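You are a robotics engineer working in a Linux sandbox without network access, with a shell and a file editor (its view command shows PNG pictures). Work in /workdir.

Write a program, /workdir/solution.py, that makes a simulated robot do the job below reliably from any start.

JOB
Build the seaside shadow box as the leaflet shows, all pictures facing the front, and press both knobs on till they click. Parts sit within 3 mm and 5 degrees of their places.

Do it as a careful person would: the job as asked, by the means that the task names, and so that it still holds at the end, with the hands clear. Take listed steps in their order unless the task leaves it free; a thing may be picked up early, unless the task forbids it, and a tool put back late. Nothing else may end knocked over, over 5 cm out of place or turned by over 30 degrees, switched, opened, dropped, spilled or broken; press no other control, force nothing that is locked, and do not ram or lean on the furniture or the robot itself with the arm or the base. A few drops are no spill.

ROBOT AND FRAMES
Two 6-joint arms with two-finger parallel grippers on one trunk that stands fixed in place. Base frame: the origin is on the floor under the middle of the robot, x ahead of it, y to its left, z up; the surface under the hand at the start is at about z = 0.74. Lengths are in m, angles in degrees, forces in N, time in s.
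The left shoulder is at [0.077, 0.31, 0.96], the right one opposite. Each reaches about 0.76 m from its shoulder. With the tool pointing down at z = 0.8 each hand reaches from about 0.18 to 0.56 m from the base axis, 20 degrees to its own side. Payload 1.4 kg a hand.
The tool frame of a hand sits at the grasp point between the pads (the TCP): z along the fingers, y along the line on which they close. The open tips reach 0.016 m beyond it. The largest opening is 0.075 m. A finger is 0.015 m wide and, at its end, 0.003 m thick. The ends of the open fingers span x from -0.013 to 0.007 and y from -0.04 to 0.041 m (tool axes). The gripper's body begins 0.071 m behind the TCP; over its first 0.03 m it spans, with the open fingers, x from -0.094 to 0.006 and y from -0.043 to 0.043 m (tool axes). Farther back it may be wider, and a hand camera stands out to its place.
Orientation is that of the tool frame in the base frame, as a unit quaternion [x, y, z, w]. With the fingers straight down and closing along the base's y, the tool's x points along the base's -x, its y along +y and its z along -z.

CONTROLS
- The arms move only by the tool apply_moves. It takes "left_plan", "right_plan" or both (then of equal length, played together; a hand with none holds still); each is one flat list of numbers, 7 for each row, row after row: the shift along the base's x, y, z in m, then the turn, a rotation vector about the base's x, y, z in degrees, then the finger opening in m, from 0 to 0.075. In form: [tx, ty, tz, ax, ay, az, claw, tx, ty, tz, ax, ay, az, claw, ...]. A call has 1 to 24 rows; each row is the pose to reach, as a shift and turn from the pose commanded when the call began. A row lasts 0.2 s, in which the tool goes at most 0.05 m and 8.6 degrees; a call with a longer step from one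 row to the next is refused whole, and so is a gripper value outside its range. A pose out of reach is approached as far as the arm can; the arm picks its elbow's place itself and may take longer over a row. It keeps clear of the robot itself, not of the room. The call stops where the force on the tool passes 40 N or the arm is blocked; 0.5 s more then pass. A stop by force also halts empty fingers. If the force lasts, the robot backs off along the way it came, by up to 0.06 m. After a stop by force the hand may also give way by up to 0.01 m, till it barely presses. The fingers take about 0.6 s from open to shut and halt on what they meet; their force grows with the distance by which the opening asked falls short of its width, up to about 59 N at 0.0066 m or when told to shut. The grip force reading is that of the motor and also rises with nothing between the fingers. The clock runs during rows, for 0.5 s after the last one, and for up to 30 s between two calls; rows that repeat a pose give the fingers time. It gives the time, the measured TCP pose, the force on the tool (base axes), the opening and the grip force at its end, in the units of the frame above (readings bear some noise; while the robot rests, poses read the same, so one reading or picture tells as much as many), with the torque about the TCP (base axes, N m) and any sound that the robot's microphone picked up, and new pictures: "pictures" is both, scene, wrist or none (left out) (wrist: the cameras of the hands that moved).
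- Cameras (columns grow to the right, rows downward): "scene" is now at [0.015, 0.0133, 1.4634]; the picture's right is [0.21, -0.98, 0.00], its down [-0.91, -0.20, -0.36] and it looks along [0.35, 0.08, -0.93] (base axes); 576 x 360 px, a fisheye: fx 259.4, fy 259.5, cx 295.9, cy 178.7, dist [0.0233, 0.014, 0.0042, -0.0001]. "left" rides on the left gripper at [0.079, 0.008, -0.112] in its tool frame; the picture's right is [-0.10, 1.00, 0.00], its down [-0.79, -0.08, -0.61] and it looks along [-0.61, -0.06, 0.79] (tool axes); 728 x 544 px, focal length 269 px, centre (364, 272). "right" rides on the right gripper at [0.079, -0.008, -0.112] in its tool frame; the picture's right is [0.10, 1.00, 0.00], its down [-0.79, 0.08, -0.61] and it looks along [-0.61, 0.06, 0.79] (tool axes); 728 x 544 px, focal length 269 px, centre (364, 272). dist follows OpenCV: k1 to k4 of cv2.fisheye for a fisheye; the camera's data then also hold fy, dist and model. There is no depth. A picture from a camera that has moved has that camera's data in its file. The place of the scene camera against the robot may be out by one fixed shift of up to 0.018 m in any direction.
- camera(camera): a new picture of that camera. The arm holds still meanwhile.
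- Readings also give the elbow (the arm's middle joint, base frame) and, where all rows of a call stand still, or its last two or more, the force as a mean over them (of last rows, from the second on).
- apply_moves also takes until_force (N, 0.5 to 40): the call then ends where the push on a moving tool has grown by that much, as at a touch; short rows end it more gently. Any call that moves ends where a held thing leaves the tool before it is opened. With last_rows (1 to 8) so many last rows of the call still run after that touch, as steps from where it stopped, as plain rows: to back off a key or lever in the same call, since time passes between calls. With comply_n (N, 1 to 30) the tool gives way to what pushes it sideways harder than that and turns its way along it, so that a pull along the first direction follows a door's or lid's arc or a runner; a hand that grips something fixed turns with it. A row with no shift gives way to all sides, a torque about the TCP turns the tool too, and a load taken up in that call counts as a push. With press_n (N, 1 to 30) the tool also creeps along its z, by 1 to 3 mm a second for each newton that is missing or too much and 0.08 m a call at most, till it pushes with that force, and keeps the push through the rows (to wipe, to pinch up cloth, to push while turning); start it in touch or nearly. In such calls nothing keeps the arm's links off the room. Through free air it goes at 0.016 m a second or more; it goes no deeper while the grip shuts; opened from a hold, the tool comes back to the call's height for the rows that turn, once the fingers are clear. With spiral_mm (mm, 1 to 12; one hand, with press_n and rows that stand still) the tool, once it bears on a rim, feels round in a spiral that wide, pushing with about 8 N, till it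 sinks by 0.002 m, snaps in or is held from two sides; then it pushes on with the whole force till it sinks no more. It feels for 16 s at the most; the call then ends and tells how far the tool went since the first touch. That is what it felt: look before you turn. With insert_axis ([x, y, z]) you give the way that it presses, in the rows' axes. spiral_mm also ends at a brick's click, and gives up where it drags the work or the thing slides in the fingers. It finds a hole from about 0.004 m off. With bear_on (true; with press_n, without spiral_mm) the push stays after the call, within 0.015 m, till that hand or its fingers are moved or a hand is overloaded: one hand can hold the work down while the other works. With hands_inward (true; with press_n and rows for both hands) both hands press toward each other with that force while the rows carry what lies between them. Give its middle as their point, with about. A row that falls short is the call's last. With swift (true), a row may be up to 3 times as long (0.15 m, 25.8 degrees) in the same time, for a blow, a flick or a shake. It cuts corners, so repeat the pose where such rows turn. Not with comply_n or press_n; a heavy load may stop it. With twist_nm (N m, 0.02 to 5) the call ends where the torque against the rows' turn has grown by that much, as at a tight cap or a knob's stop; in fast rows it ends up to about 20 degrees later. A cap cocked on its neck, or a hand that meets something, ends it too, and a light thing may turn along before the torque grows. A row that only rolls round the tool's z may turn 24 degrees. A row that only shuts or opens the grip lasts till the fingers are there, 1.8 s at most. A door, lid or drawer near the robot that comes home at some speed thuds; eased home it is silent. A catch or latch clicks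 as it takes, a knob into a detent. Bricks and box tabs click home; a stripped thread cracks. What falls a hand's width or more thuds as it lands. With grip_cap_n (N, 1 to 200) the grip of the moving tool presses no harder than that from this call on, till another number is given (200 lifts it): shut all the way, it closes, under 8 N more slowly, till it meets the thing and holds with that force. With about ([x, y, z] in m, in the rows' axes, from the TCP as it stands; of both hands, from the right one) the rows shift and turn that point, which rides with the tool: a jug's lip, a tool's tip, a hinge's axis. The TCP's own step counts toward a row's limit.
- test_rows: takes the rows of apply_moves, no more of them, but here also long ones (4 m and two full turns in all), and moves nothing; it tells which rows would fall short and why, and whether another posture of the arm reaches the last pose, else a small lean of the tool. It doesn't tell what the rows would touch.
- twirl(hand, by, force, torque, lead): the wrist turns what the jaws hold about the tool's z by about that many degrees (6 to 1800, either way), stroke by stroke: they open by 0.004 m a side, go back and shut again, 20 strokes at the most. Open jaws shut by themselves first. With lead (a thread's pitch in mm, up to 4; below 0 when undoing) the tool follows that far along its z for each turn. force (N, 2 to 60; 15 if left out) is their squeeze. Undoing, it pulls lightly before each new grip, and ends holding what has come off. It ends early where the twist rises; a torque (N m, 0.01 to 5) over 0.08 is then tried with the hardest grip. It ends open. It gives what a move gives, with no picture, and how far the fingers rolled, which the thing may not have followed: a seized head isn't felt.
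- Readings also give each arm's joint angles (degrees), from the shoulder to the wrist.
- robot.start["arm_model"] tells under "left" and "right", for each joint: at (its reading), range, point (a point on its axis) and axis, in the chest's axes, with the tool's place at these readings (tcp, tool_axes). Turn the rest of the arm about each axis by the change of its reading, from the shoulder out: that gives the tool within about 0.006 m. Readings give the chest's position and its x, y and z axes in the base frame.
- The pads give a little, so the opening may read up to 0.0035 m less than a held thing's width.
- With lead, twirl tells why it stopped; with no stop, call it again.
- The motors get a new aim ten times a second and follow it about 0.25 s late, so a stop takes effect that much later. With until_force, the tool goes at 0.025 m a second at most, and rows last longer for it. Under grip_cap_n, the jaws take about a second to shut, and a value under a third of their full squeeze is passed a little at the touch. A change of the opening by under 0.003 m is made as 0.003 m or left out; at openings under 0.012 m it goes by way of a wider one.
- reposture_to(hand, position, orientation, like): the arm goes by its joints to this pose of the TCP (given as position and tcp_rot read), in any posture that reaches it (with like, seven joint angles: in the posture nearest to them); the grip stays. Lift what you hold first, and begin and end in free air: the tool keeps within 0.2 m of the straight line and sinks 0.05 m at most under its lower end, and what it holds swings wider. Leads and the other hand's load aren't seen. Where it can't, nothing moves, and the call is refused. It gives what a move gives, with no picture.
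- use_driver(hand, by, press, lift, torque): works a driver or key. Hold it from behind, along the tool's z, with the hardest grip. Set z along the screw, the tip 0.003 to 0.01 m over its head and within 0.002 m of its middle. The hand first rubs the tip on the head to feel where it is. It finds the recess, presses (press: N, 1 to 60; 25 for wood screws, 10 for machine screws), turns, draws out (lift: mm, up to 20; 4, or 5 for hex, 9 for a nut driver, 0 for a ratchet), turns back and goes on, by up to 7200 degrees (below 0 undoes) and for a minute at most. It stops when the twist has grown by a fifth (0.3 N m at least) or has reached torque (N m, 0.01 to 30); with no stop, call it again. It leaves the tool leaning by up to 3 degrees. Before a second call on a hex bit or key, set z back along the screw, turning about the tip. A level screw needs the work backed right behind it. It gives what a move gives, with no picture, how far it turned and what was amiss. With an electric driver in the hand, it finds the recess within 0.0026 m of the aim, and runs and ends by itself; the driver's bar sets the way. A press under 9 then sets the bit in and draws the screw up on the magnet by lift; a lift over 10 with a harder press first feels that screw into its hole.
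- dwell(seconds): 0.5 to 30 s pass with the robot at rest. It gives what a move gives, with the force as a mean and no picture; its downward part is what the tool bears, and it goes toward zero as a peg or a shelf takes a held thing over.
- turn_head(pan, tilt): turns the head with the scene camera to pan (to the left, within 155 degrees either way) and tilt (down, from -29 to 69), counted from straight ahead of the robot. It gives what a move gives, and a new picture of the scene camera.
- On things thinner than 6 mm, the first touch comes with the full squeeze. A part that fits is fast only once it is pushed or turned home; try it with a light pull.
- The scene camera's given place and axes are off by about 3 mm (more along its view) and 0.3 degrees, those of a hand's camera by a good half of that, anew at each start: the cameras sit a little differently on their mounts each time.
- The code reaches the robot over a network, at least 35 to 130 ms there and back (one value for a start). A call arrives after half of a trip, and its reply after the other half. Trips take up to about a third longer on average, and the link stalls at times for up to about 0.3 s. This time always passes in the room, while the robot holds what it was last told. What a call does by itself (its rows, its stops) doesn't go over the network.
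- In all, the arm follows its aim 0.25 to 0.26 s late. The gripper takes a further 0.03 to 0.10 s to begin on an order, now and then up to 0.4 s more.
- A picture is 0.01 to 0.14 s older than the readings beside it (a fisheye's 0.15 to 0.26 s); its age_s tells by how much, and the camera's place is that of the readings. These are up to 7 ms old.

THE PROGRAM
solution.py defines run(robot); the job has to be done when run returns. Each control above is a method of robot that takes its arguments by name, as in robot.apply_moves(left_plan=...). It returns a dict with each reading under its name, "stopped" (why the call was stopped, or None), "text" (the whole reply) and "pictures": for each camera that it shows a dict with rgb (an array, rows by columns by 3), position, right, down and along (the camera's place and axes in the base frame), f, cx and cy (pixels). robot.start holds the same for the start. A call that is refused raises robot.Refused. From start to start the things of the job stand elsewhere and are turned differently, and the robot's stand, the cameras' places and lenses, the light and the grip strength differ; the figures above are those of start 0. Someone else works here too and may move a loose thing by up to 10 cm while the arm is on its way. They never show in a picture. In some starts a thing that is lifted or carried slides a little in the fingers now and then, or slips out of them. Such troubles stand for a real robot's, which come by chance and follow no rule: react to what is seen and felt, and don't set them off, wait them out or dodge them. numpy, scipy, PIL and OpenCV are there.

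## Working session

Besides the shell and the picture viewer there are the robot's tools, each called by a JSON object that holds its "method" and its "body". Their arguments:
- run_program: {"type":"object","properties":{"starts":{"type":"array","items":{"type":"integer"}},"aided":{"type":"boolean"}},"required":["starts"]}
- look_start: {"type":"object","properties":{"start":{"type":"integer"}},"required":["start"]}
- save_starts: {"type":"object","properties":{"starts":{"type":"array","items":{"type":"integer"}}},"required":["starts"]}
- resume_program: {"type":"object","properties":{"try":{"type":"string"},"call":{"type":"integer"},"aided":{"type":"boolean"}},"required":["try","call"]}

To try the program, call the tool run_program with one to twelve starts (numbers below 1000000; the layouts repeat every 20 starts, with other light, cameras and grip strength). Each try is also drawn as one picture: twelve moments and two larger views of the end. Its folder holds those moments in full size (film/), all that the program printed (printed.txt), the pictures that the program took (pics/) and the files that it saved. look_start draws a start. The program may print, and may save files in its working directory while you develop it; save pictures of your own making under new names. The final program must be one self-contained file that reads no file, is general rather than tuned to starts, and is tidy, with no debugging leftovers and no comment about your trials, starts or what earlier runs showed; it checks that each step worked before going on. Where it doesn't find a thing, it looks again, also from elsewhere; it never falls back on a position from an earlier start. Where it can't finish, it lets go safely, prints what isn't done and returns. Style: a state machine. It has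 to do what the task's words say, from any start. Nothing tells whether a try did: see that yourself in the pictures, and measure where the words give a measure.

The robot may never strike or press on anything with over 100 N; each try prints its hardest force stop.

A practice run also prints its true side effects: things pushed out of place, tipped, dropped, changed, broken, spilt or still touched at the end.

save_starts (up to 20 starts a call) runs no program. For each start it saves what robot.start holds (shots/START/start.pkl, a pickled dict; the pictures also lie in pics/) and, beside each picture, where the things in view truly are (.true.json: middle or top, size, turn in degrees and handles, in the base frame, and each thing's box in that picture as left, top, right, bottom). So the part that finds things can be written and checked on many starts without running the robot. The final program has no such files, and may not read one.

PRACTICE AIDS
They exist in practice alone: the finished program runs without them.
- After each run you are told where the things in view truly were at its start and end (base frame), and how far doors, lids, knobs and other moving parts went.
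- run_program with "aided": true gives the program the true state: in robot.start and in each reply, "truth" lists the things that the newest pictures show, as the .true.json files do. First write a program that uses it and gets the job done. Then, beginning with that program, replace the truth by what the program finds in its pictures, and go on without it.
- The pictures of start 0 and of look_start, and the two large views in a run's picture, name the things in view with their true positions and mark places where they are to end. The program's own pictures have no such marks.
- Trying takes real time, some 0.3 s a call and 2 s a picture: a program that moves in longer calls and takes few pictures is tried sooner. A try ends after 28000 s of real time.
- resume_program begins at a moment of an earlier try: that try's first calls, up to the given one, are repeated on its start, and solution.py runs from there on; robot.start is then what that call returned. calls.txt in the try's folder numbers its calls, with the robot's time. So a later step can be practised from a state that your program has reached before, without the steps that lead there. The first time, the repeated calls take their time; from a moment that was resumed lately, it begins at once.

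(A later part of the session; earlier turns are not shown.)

```bash
cd /workdir && cat src/80_job.py; cat dev/dbg.py
```

```text
# ---------------------------------------------------------------------------
# The job, as a state machine: each state does one step and returns the next
# ---------------------------------------------------------------------------
class Lost(Trouble):
    """A thing is not where it was thought to be."""


class Job:
    def __init__(self, robot):
        self.robot, self.belief = robot, Belief()
        self.arms = {side: Arm(robot, self.belief, side) for side in ("left", "right")}
        self.head = self.belief.add(Thing("head camera", None, None, np.eye(4)), sigmas(10, 0.3))
        self.kit = Kit(self.belief)
        self.plan = Planner(self.kit, self.arms)
        self.todo, self.gaze, self.troubles = list(self.kit.parts), None, 0
        self.grip = self.lift = self.seat = self.hover = self.goal = self.mover = None

    def run(self):
        state = self.survey
        while state is not None:
            try:
                state = state()
            except Trouble as trouble:
                print(f"Trouble: {trouble}")
                self.troubles += 1
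                state = self.recover if self.troubles < 12 else None

    # --- Looking -----------------------------------------------------------

    def look(self, arm, *main):
        """Takes a picture with a hand's camera and fits the belief to it. Gives the view and each thing's Match."""
        shot = self.robot.camera(camera=arm.side)["pictures"][arm.side]
        arm.joints.read(camera_pose(shot) @ inverse(arm.mount))
        view = View(self.belief, hand_picture(shot), arm.camera, self.hands)
        return view, self.study(view, main)

    def hands(self):
        return [item for arm in self.arms.values() for item in arm.items()]

    def find_fingers(self, arm, view):
        """Fits the camera's place on the hand to the outline of the open fingers."""
        arm.tool.mesh = arm.fingers()
        close_up = View(self.belief, view.picture, arm.camera, lambda: arm.items()[2:])
        return close_up.study([arm.tool], self.kit.things(), doubt=3)[arm.tool].seen

    def study(self, view, main):
        rest = [thing for thing in self.kit.things() if thing not in main and thing is not self.kit.leaflet]
        return view.study([*main, *rest], [self.kit.leaflet])

    def sight(self, arm, thing, *also):
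        """Looks at a thing, and searches the picture for it if it is not where it was."""
        view, matches = self.look(arm, thing, *also)
        if not matches[thing].seen:
            if not self.kit.seek(view, thing, thing.pose()[:3, 3], 0.12):
                raise Lost(f"the {thing.name} is not in sight")
            matches = self.study(view, (thing, *also))
        return view, matches

    def overview(self, pan=0, tilt=58):
        """The scene camera's view, with both arms out of its way."""
        for arm in self.arms.values():
            self.park(arm)
        picture, place = overhead_picture(self.robot.turn_head(pan=pan, tilt=tilt)["pictures"]["scene"])
        if self.gaze != (pan, tilt):
            self.gaze = pan, tilt
            self.belief.put(self.head, None, place, sigmas(10, 0.3))
        return View(self.belief, picture, self.head)

    # --- Moving ------------------------------------------------------------

    def load(self, arm):
        return next((part for part in self.kit.parts if part.parent is arm.tool), None)

    def travel(self, arm, goal, opening=None):
        part = self.load(arm)
        probes = with_load(part, part.local) if part else hand_probes(max(arm.opening, opening or 0))
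        path = arm.route(goal, self.plan.obstacles(arm, [part]), probes)
        if path is None:
            raise Trouble(f"no clear way for the {arm.side} hand")
        arm.drive(path, opening=opening, rest=2)

    def park(self, arm):
        outward = 1 if arm.side == "left" else -1
        goal = shift(0.186, 0.48 * outward, 0.99) @ turn("z", 55 * outward) @ DOWN
        if gap(arm.pose(), goal)[0] > 0.04:
            self.travel(arm, goal)

    def make_way(self, arm):
        for other in self.arms.values():
            if other is not arm:
                self.park(other)

    def watch(self, arm, point, distance, elevation, azimuths=None):
        """Brings a hand's camera to where it sees a point."""
        for goal in itertools.islice(self.plan.viewpoints(arm, point, distance, elevation, azimuths), 6):
            if arm.route(goal, self.plan.obstacles(arm), hand_probes(arm.opening)):
                self.travel(arm, goal)
                return True
        return False

    def take_hold(self, arm, anchor, thing, grip, lift, thickness):
        """Closes the hand on a thing at a grip in its frame. Gives False if the thing has moved away meanwhile."""
        self.make_way(arm)
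        aimed = thing.pose() @ grip
        self.travel(arm, shift(z=lift) @ aimed, thickness + PICK_GAP)
        self.sight(arm, anchor, *[thing] * (thing is not anchor))
        if np.greater(gap(thing.pose() @ grip, aimed), (0.012, 8)).any():
            return False
        arm.settle(shift(z=lift) @ thing.pose() @ grip, PINCH, sigmas((3, 2, 6), 1.5), 3)
        arm.glide([shift(z=0.002) @ thing.pose() @ grip], pace=0.006)
        aimed = thing.pose() @ grip
        self.sight(arm, anchor, *[thing] * (thing is not anchor))
        if np.greater(gap(thing.pose() @ grip, aimed), (0.006, 6)).any():
            arm.rise(lift)
            return False
        arm.settle(thing.pose() @ grip, PINCH, sigmas((1.5, 0.5, 1.5), (0.8, 1.5, 0.5)))
        arm.jaws(0.0)
        if not thickness - 3.6 * MM < arm.width < thickness + 1.5 * MM:
            width = arm.width
            arm.jaws(thickness + PICK_GAP)
            arm.rise(lift)
            raise Trouble(f"the fingers closed to {width / MM:.1f} mm on the {thing.name}")
        return True

    # --- States ------------------------------------------------------------

    def survey(self):
        """Finds everything with the scene camera, turning the head if something stays hidden."""
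        kit, (left, right) = self.kit, self.kit.boards.values()
        for gaze in ((0, 58), (15, 62), (-15, 62), (0, 48)):
            view = self.overview(*gaze)
            for board, y in ((left, 0.25), (right, -0.33)):
                if board not in kit.found:
                    kit.seek(view, board, np.array([0.41, y, TABLE_Z]), 0.2)
            if left in kit.found and right in kit.found:
                middle, tray = (left.pose()[:3, 3] + right.pose()[:3, 3]) / 2, right.pose()[:3, 3]
                places = {kit.box: middle, kit.leaflet: middle + (0.2, 0, 0), kit.lid: tray, **dict.fromkeys(kit.knobs, tray)}
                if all([thing in kit.found or kit.seek(view, thing, place, 0.3 if thing in kit.knobs else 0.17)
                        for thing, place in places.items()]):
                    return self.calibrate
        raise Trouble("not all of the kit is in sight")

    def calibrate(self):
        """Each hand looks at the box and at its board, which tells how its joints are off."""
        self.plan.homes = {board: board.pose() for board in self.kit.boards.values()}
        for arm in reversed(self.arms.values()):
            self.make_way(arm)
            for thing in (self.kit.boards[arm.side], self.kit.box):
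                self.watch(arm, thing.pose()[:3, 3] + (0, 0, 0.03), 0.32, 65)
                self.find_fingers(arm, self.sight(arm, thing)[0])
        self.plan.homes = {board: board.pose() for board in self.kit.boards.values()}
        return self.choose

    def choose(self):
        """Decides whether the next part can be taken, or the box or its board has to be moved first."""
        if not self.todo:
            return self.finish
        part = self.todo[0]
        options = self.plan.pick_options(part)
        costs = [option[0] for option in options]
        if np.isinf(min(costs)):
            if part.parent is not part.board or part.board is None:
                raise Trouble(f"the {part.name} cannot be reached")
            self.mover = part.board
            self.goal = self.plan.board_goal(part.board, [other for other in self.todo if other.parent is part.board])
            return self.drag
        choice = self.plan.grip_for(part, options)
        if choice is None:
            self.mover, self.goal = self.kit.box, self.plan.box_goal(self.todo, costs)
            if self.goal is None:
                raise Trouble(f"there is no place for the box at which the {part.name} goes in")
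            return self.drag
        self.grip, self.lift = choice
        return self.pick

    def drag(self):
        """Slides the box or a board over the table toward its goal."""
        thing, belief = self.mover, self.belief
        for part in (self.kit.lid, *self.kit.knobs):
            if part.parent is None and thing is not self.kit.box and np.abs(apply(inverse(thing.pose()), part.pose()[:3, 3])[:2]).max() < 0.14:
                belief.attach(part, thing)
        haul = self.plan.haul(thing, self.plan.track(thing, self.goal))
        if haul is None:
            raise Trouble(f"the {thing.name} cannot be gripped")
        arm, grip, thickness, count = haul
        if self.take_hold(arm, thing, thing, grip, 0.035, thickness):
            track, held = self.plan.track(thing, self.goal)[:count], inverse(thing.pose()) @ arm.pose()
            for stretch in (*np.array_split(track, 2), track[-1:]):
                if np.greater(gap(thing.pose(), stretch[-1]), (0.006, 3)).any():
                    arm.glide([shift(z=-2 * MM) @ T @ held for T in stretch], pace=0.008, rest=2, free=False)
                    belief.put(thing, None, levelled(arm.pose() @ inverse(held)), sigmas((6, 6, 1), (1, 1, 4)))
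                    self.sight(arm, thing)
                    held = shift(z=held[2, 3] - (inverse(thing.pose()) @ arm.pose())[2, 3]) @ inverse(levelled(thing.pose())) @ arm.pose()
            arm.jaws(thickness + PICK_GAP)
            arm.rise(0.035)
            belief.put(thing, None, levelled(thing.pose()), flat(4, 3))
            self.sight(arm, thing)
        return self.choose

    def pick(self):
        """Takes the next part and lifts it clear."""
        part, belief = self.todo[0], self.belief
        arm, standing = self.arms[part.side], part.board is not None and part.parent is part.board
        if not self.take_hold(arm, part.board if standing else part, part, self.grip, self.lift, part.thickness):
            return self.choose
        belief.attach(part, arm.tool)
        pinch = inverse(part.local) @ shift(*PINCH)
        belief.loosen(part, sigmas((0.3, 3, 0.3), (3, 0.5, 3)), pinch)
        ideal = inverse(self.grip)
        rows = np.zeros((6, len(belief.spread)))
        rows[:, part.span] = adjoint(inverse(pinch))
        surprise = step_of(shift(*-PINCH) @ ideal @ inverse(part.local) @ shift(*PINCH))
        belief.tell(rows[1::2], surprise[1::2], sigmas(0.15, (1.0, 0, 0.2))[1::2] if part not in self.kit.knobs else sigmas(0.15, (2.0, 0, 3))[1::2])
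        arm.rise(part.depth + 0.010, pace=0.004)
        if standing:
            belief.loosen(part.board, flat(1, 0.5))
        self.check_load(arm, part.board if standing else part)
        return self.carry

    def check_load(self, arm, thing):
        part = self.load(arm)
        if arm.width < part.thickness - 3.6 * MM:
            raise Trouble(f"the {part.name} slipped out of the fingers")
        self.sight(arm, thing, *[part] * (thing is not part))

    def aim(self, part, height):
        """The tool's pose that holds the part that high above its seat."""
        return shift(z=height) @ self.kit.box.pose() @ self.seat @ inverse(part.local)

    def carry(self):
        """Brings the part above its seat."""
        part, box = self.todo[0], self.kit.box
        arm = self.arms[part.side]
        cost, self.seat, self.hover = self.plan.seat_option(part, part.local)
        if np.isinf(cost):
            raise Trouble(f"the {part.name} cannot be brought to its seat")
        clear = (PIN_TOP + 14) * MM - self.seat[2, 3]
        heights = [z for z in np.arange(self.hover, clear, 0.005) if arm.solve(self.aim(part, z))[1] > 4]
        self.hover = max(heights, default=self.hover)
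        aimed = self.aim(part, self.hover + 0.004)
        self.travel(arm, aimed)
        self.check_load(arm, box)
        if np.greater(gap(self.aim(part, self.hover + 0.004), aimed), (0.012, 6)).any():
            return self.carry
        return self.insert

    def insert(self):
        """Lines the part up just above its socket, grooves or pins, and lowers it home."""
        part, box = self.todo[0], self.kit.box
        arm, near, foot = self.arms[part.side], part.entry + 0.004, part.local[:3, 3]
        arm.settle(self.aim(part, self.hover), foot, sigmas((2, 2, 6), 1.5), 3)
        for _ in range(6):
            arm.glide([self.aim(part, near + 0.002)], pace=0.006)
            for _ in range(3):
                arm.settle(self.aim(part, near), foot, 2 * part.fit, 4)
                aimed = self.aim(part, near)
                self.check_load(arm, box)
                if gap(aimed, self.aim(part, near))[0] < 1.5 * MM:
                    break
            arm.settle(self.aim(part, near - MM), foot, part.fit)
            if self.lower(arm, part):
                return self.press if part in self.kit.knobs else self.release
            arm.glide([self.aim(part, near + 0.004)], pace=0.005)
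        raise Trouble(f"the {part.name} does not go in")

    def height(self, part):
        return (part.pose() - self.kit.box.pose() @ self.seat)[2, 3]

    def lower(self, arm, part):
        """Lowers the part step by step, keeping it in line. Tells whether it got down to its seat."""
        stalls = 0
        while stalls < 3 and self.height(part) > 0.5 * MM:
            height = self.height(part)
            drop = 0.015 if 0.02 < height < part.entry - 0.008 else 0.005 + 0.002 * stalls
            arm.step_to(self.aim(part, height - drop), part.local[:3, 3], part.fit * (1, 1, 0.5, 1, 1, 1), free=False)
            stalls = stalls + 1 if height - self.height(part) < 1.2 * MM else 0
            if stalls and height < 0.002:
                break
        self.belief.loosen(self.kit.box, flat(1, 0.5))
        self.belief.loosen(part, sigmas((0.3, 0.1, 0.3), (0.7, 0.7, 0.2)), inverse(part.local) @ shift(*PINCH))
        self.check_load(arm, self.kit.box)
        return self.height(part) < 0.003

    def press(self):
        """Presses a knob on until it clicks."""
        part = self.todo[0]
        arm = self.arms[part.side]
        for newtons in (8, 16, 24, 32):
            arm.push(newtons, part.local[:3, 3])
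            if "click" in arm.reply["text"]:
                break
        arm.push(1, part.local[:3, 3])
        return self.release

    def release(self):
        """Lets go, draws back, and checks that the part sits in its place."""
        part, box = self.todo[0], self.kit.box
        arm = self.arms[part.side]
        arm.jaws(part.thickness + RELEASE_GAP)
        self.belief.put(part, box, self.seat, sigmas(1.0, 1.5))
        self.belief.loosen(box, flat(1, 0.5))
        arm.rise(max(self.lift, self.hover if part.entry < 0.02 else 0), pace=0.006)
        matches = self.sight(arm, box, part)[1]
        distance, angle = gap(part.local, self.seat)
        if matches[part].missing or distance > 3 * MM or angle > 5:
            raise Trouble(f"the {part.name} does not sit in its place")
        self.belief.put(part, box, self.seat, IN_SLOT)
        self.todo.pop(0)
        return self.choose

    def finish(self):
        for arm in self.arms.values():
            self.park(arm)

    def recover(self):
        return None


def run(robot):
    Job(robot).run()


# ---- development logging (not part of the final program) ----
import pickle, time, traceback
np.set_printoptions(precision=1, suppress=True, linewidth=200)
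LOG = open("log.txt", "w"); SNAPS = []; CALLS = [0]; TRUTH = {}; T0 = time.time(); STATES = []
def log(*a):
    LOG.write("%4d %4.0f " % (CALLS[0], time.time() - T0) + " ".join(str(x) for x in a) + "\n"); LOG.flush()
def f3(v, k=1000, n=1): return "(" + " ".join("%.*f" % (n, x * k) for x in v) + ")"
def f6(s): return f3(s[:3]) + f3(np.degrees(s[3:]), 1)
TNAME = {"box": "shadow box frame", "surf": "surf cutout", "beach huts": "beach hut cutout", "boat": "boat cutout", "wave": "wave cutout", "pier": "pier cutout", "lighthouse": "lighthouse cutout", "big wheel": "big wheel cutout", "left side panel": "striped side panel", "right side panel": "striped side panel", "sky": "sky panel", "pane": "clear pane", "front knob": "corner knob", "back knob": "corner knob"}
def vs_truth(thing):
    c = [t for t in TRUTH.get("now", []) if t["name"] == TNAME.get(thing.name, thing.name)]
    if not c: return ""
    k = thing.mesh.packed().corners; p = apply(thing.pose(), (k.min(0) + k.max(0)) / 2)
    t = min(c, key=lambda t: np.linalg.norm(p - t["centre"]))
    return "err" + f3(p - t["centre"], 1000, 0) + " y%.1f t%.0f/%d" % (wrap(heading(thing.pose()) - t["yaw"], 180), tilt(thing.pose()), t["tilt"])
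class Spy:
    def __init__(s, robot): s.r = robot; s.start = robot.start; s.Refused = robot.Refused
    def __getattr__(s, name):
        f = getattr(s.r, name)
        def call(**k):
            rep = f(**k); CALLS[0] += 1
            if rep.get("pictures") and "truth" in rep: TRUTH["now"] = rep["truth"]
            extra = [l for l in rep.get("text", "").split("\n") if not l.startswith(("left_", "right_", "time", "chest", "head", "left joints", "right joints", "stops so", "taken"))]
            if any(extra): log("   TEXT", extra)
            if rep.get("pictures"): TRUTH["shot"] = {c: {k: v for k, v in p.items() if k != "rgb"} for c, p in rep["pictures"].items()}
            return rep
        return call
def snapshot(job):
    b = job.belief; idx = {id(t): i for i, t in enumerate(b.things)}
    return dict(spread=b.spread.copy(), things=[{k: (idx.get(id(v)) if k == "parent" else v) for k, v in vars(t).items() if k in ("parent", "local", "offsets", "reading", "angles", "places", "slopes")} for t in b.things],
                found=[idx[id(t)] for t in job.kit.found], todo=[idx[id(t)] for t in job.todo], homes={idx[id(t)]: v for t, v in job.plan.homes.items()},
                arms={s: {k: v for k, v in vars(a).items() if k in ("mount", "command", "opening", "width", "sag", "friction")} for s, a in job.arms.items()},
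                job={k: v for k, v in vars(job).items() if isinstance(v, (int, float, tuple, np.ndarray, str)) or v is None}, mover=idx.get(id(job.mover)), call=CALLS[0])
def unsnap(job, s):
    b = job.belief; b.spread = s["spread"].copy()
    for t, v in zip(b.things, s["things"]):
        vars(t).update(v); t.parent = None if v["parent"] is None else b.things[v["parent"]]
    job.kit.found[:] = [b.things[i] for i in s["found"]]; job.todo = [b.things[i] for i in s["todo"]]
    job.plan.homes = {b.things[i]: v for i, v in s["homes"].items()}
    for k, a in job.arms.items(): vars(a).update(s["arms"][k])
    vars(job).update(s["job"]); job.mover = None if s["mover"] is None else b.things[s["mover"]]
def wrap_method(cls, name, after=None, before=None):
    f = getattr(cls, name)
    def g(self, *a, **k):
        c = before(self, *a, **k) if before else None
        r = f(self, *a, **k)
        if after: after(self, r, c, *a, **k)
        return r
    g.__name__ = name; setattr(cls, name, g)
JOB = []
def pre_study(job, view, main):
    s = snapshot(job); s.update(shot=TRUTH.get("shot"), main=[t.name for t in main], truth=TRUTH.get("now")); SNAPS.append(s)
    return [inverse(view.camera.parent.pose()) @ t.pose() if view.camera.parent else t.pose() for t in main], [view.doubt(t) for t in main]
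def post_study(job, m, c, view, main):
    rel = [inverse(view.camera.parent.pose()) @ t.pose() if view.camera.parent else t.pose() for t in main]
    log("  look#%d" % (len(SNAPS) - 1), " | ".join("%s %d:%.2f d%.1f %s %s" % (t.name, m[t].count, m[t].share, d, f6(step_of(inverse(a) @ b)), vs_truth(t)) for t, a, b, d in zip(main, c[0], rel, c[1])),
        "BAD:" + ",".join("%s %d:%.2f" % (t.name, x.count, x.share) for t, x in m.items() if x.missing and t not in main) if any(x.missing for t, x in m.items() if t not in main) else "")
wrap_method(Job, "study", post_study, pre_study)
wrap_method(Kit, "seek", lambda s, r, c, view, thing, *a: log("  seek", thing.name, r, f3(thing.pose()[:3, 3], 1, 3), "%.0f" % heading(thing.pose()), vs_truth(thing)))
def post_settle(a, r, c, goal, point, *x, **k): log("  settle", CALLS[0] - c[0], c[1], "->", f6(a.error(goal, point)[0]))
wrap_method(Arm, "settle", post_settle, lambda a, goal, point, *x, **k: (CALLS[0], f6(a.error(goal, point)[0])))
def forces(a): return "F" + f3(a.reply.get(a.side + "_mean force", a.reply[a.side + "_contact_force"]), 1) + " T" + f3(a.reply[a.side + "_wrist_torque"], 1, 2)
wrap_method(Arm, "jaws", lambda a, r, c, *x, **k: log("  jaws %.1f" % (a.width * 1000), f6(step_of(inverse(c) @ a.pose())), forces(a)), lambda a, *x, **k: a.pose())
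wrap_method(Arm, "push", lambda a, r, c, n, *x: log("  push", n, f3(a.pose()[:3, 3] - c[:3, 3]), "h%.1f" % (JOB[0].height(JOB[0].todo[0]) * 1000), forces(a)), lambda a, *x, **k: a.pose())
wrap_method(Arm, "glide", lambda a, r, c, poses, **k: log("  glide", f6(a.error(poses[-1], (0, 0, 0))[0]), "w%.1f" % (a.width * 1000), forces(a)))
def post_step(a, r, c, *x, **k):
    j = JOB[0]
    if k.get("free") is False and j.load(a) and j.seat is not None:
        p = j.load(a); log("   down", f6(step_of(inverse(j.kit.box.pose() @ j.seat) @ p.pose())), forces(a))
wrap_method(Arm, "step_to", post_step)
DRIVES = []
wrap_method(Arm, "drive", lambda a, r, c, path, **k: DRIVES.append(dict(side=a.side, start=c[0], goal=path[-1], n=len(path), end=a.joints.angles, cmd=a.chain.solve(a.command)[0], sag=c[1], friction=c[2], free=k.get("free", True))), lambda a, *x, **k: (a.joints.angles, a.sag, a.friction))
wrap_method(Job, "find_fingers", lambda j, r, c, a, v: log("  fingers", r, f6(step_of(inverse(a.mount) @ a.camera.local))))
wrap_method(Job, "travel", lambda j, r, c, a, goal, *x: log("  travel", a.side, f3(goal[:3, 3], 1, 3), f6(a.error(goal, (0, 0, 0))[0]), "q", f3(a.joints.angles, 1, 0), "off", f3(a.joints.offsets, 1), "w%.1f" % (a.width * 1000)))
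wrap_method(Job, "lower", lambda j, r, c, a, p: log("  lower", r, f6(step_of(inverse(j.kit.box.pose() @ j.seat) @ p.pose()))))
def pre_state(name):
    def f(j):
        s = snapshot(j); s["state"] = name; STATES.append(s); p = j.todo[0] if j.todo else None; x = ""
        if name == "pick": x = "x%.0f lean%.0f yaw%.0f" % (apply(j.grip, PINCH)[0] * 1000, np.degrees(np.arcsin(j.grip[2, 0])), heading(j.grip))
        if name == "drag": x = "%s %s %.0f -> %s %.0f" % (j.mover.name, f3(j.mover.pose()[:2, 3], 1, 3), heading(j.mover.pose()), f3(j.goal[:2, 3], 1, 3), heading(j.goal))
        if name == "carry": x = "in hand " + f6(step_of(p.local @ j.grip))
        if name != "choose": log("STATE", name, p.name if p else "", x)
        if STOP_AT and (name, p.name if p else "") == STOP_AT: raise KeyboardInterrupt
    return f
STOP_AT = None; RESUME = None
for n in [n for n in "survey calibrate choose drag pick carry insert press release inspect tidy finish recover".split() if hasattr(Job, n)]:
    wrap_method(Job, n, None, pre_state(n))
_init = Trouble.__init__
def _t(self, *a): _init(self, *a); log("TROUBLE", *a)
Trouble.__init__ = _t
def run(robot):
    job = Job(Spy(robot)); JOB.append(job)
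    try:
        if RESUME:
            s = pickle.loads(__import__("base64").b64decode(RESUME)); unsnap(job, s); CALLS[0] = s["call"]
            job.survey = lambda: getattr(job, s["state"])
        job.run()
    except KeyboardInterrupt: pass
    except Exception: log(traceback.format_exc()); print(traceback.format_exc()[-600:])
    finally:
        log("END todo", [p.name for p in job.todo]); print("left:", len(job.todo), "real %.0f s" % (time.time() - T0))
        pickle.dump(dict(drives=DRIVES, looks=SNAPS, states=STATES, start={k: v for k, v in robot.start.items() if k != "pictures"}), open("snaps.pkl", "wb"))
```

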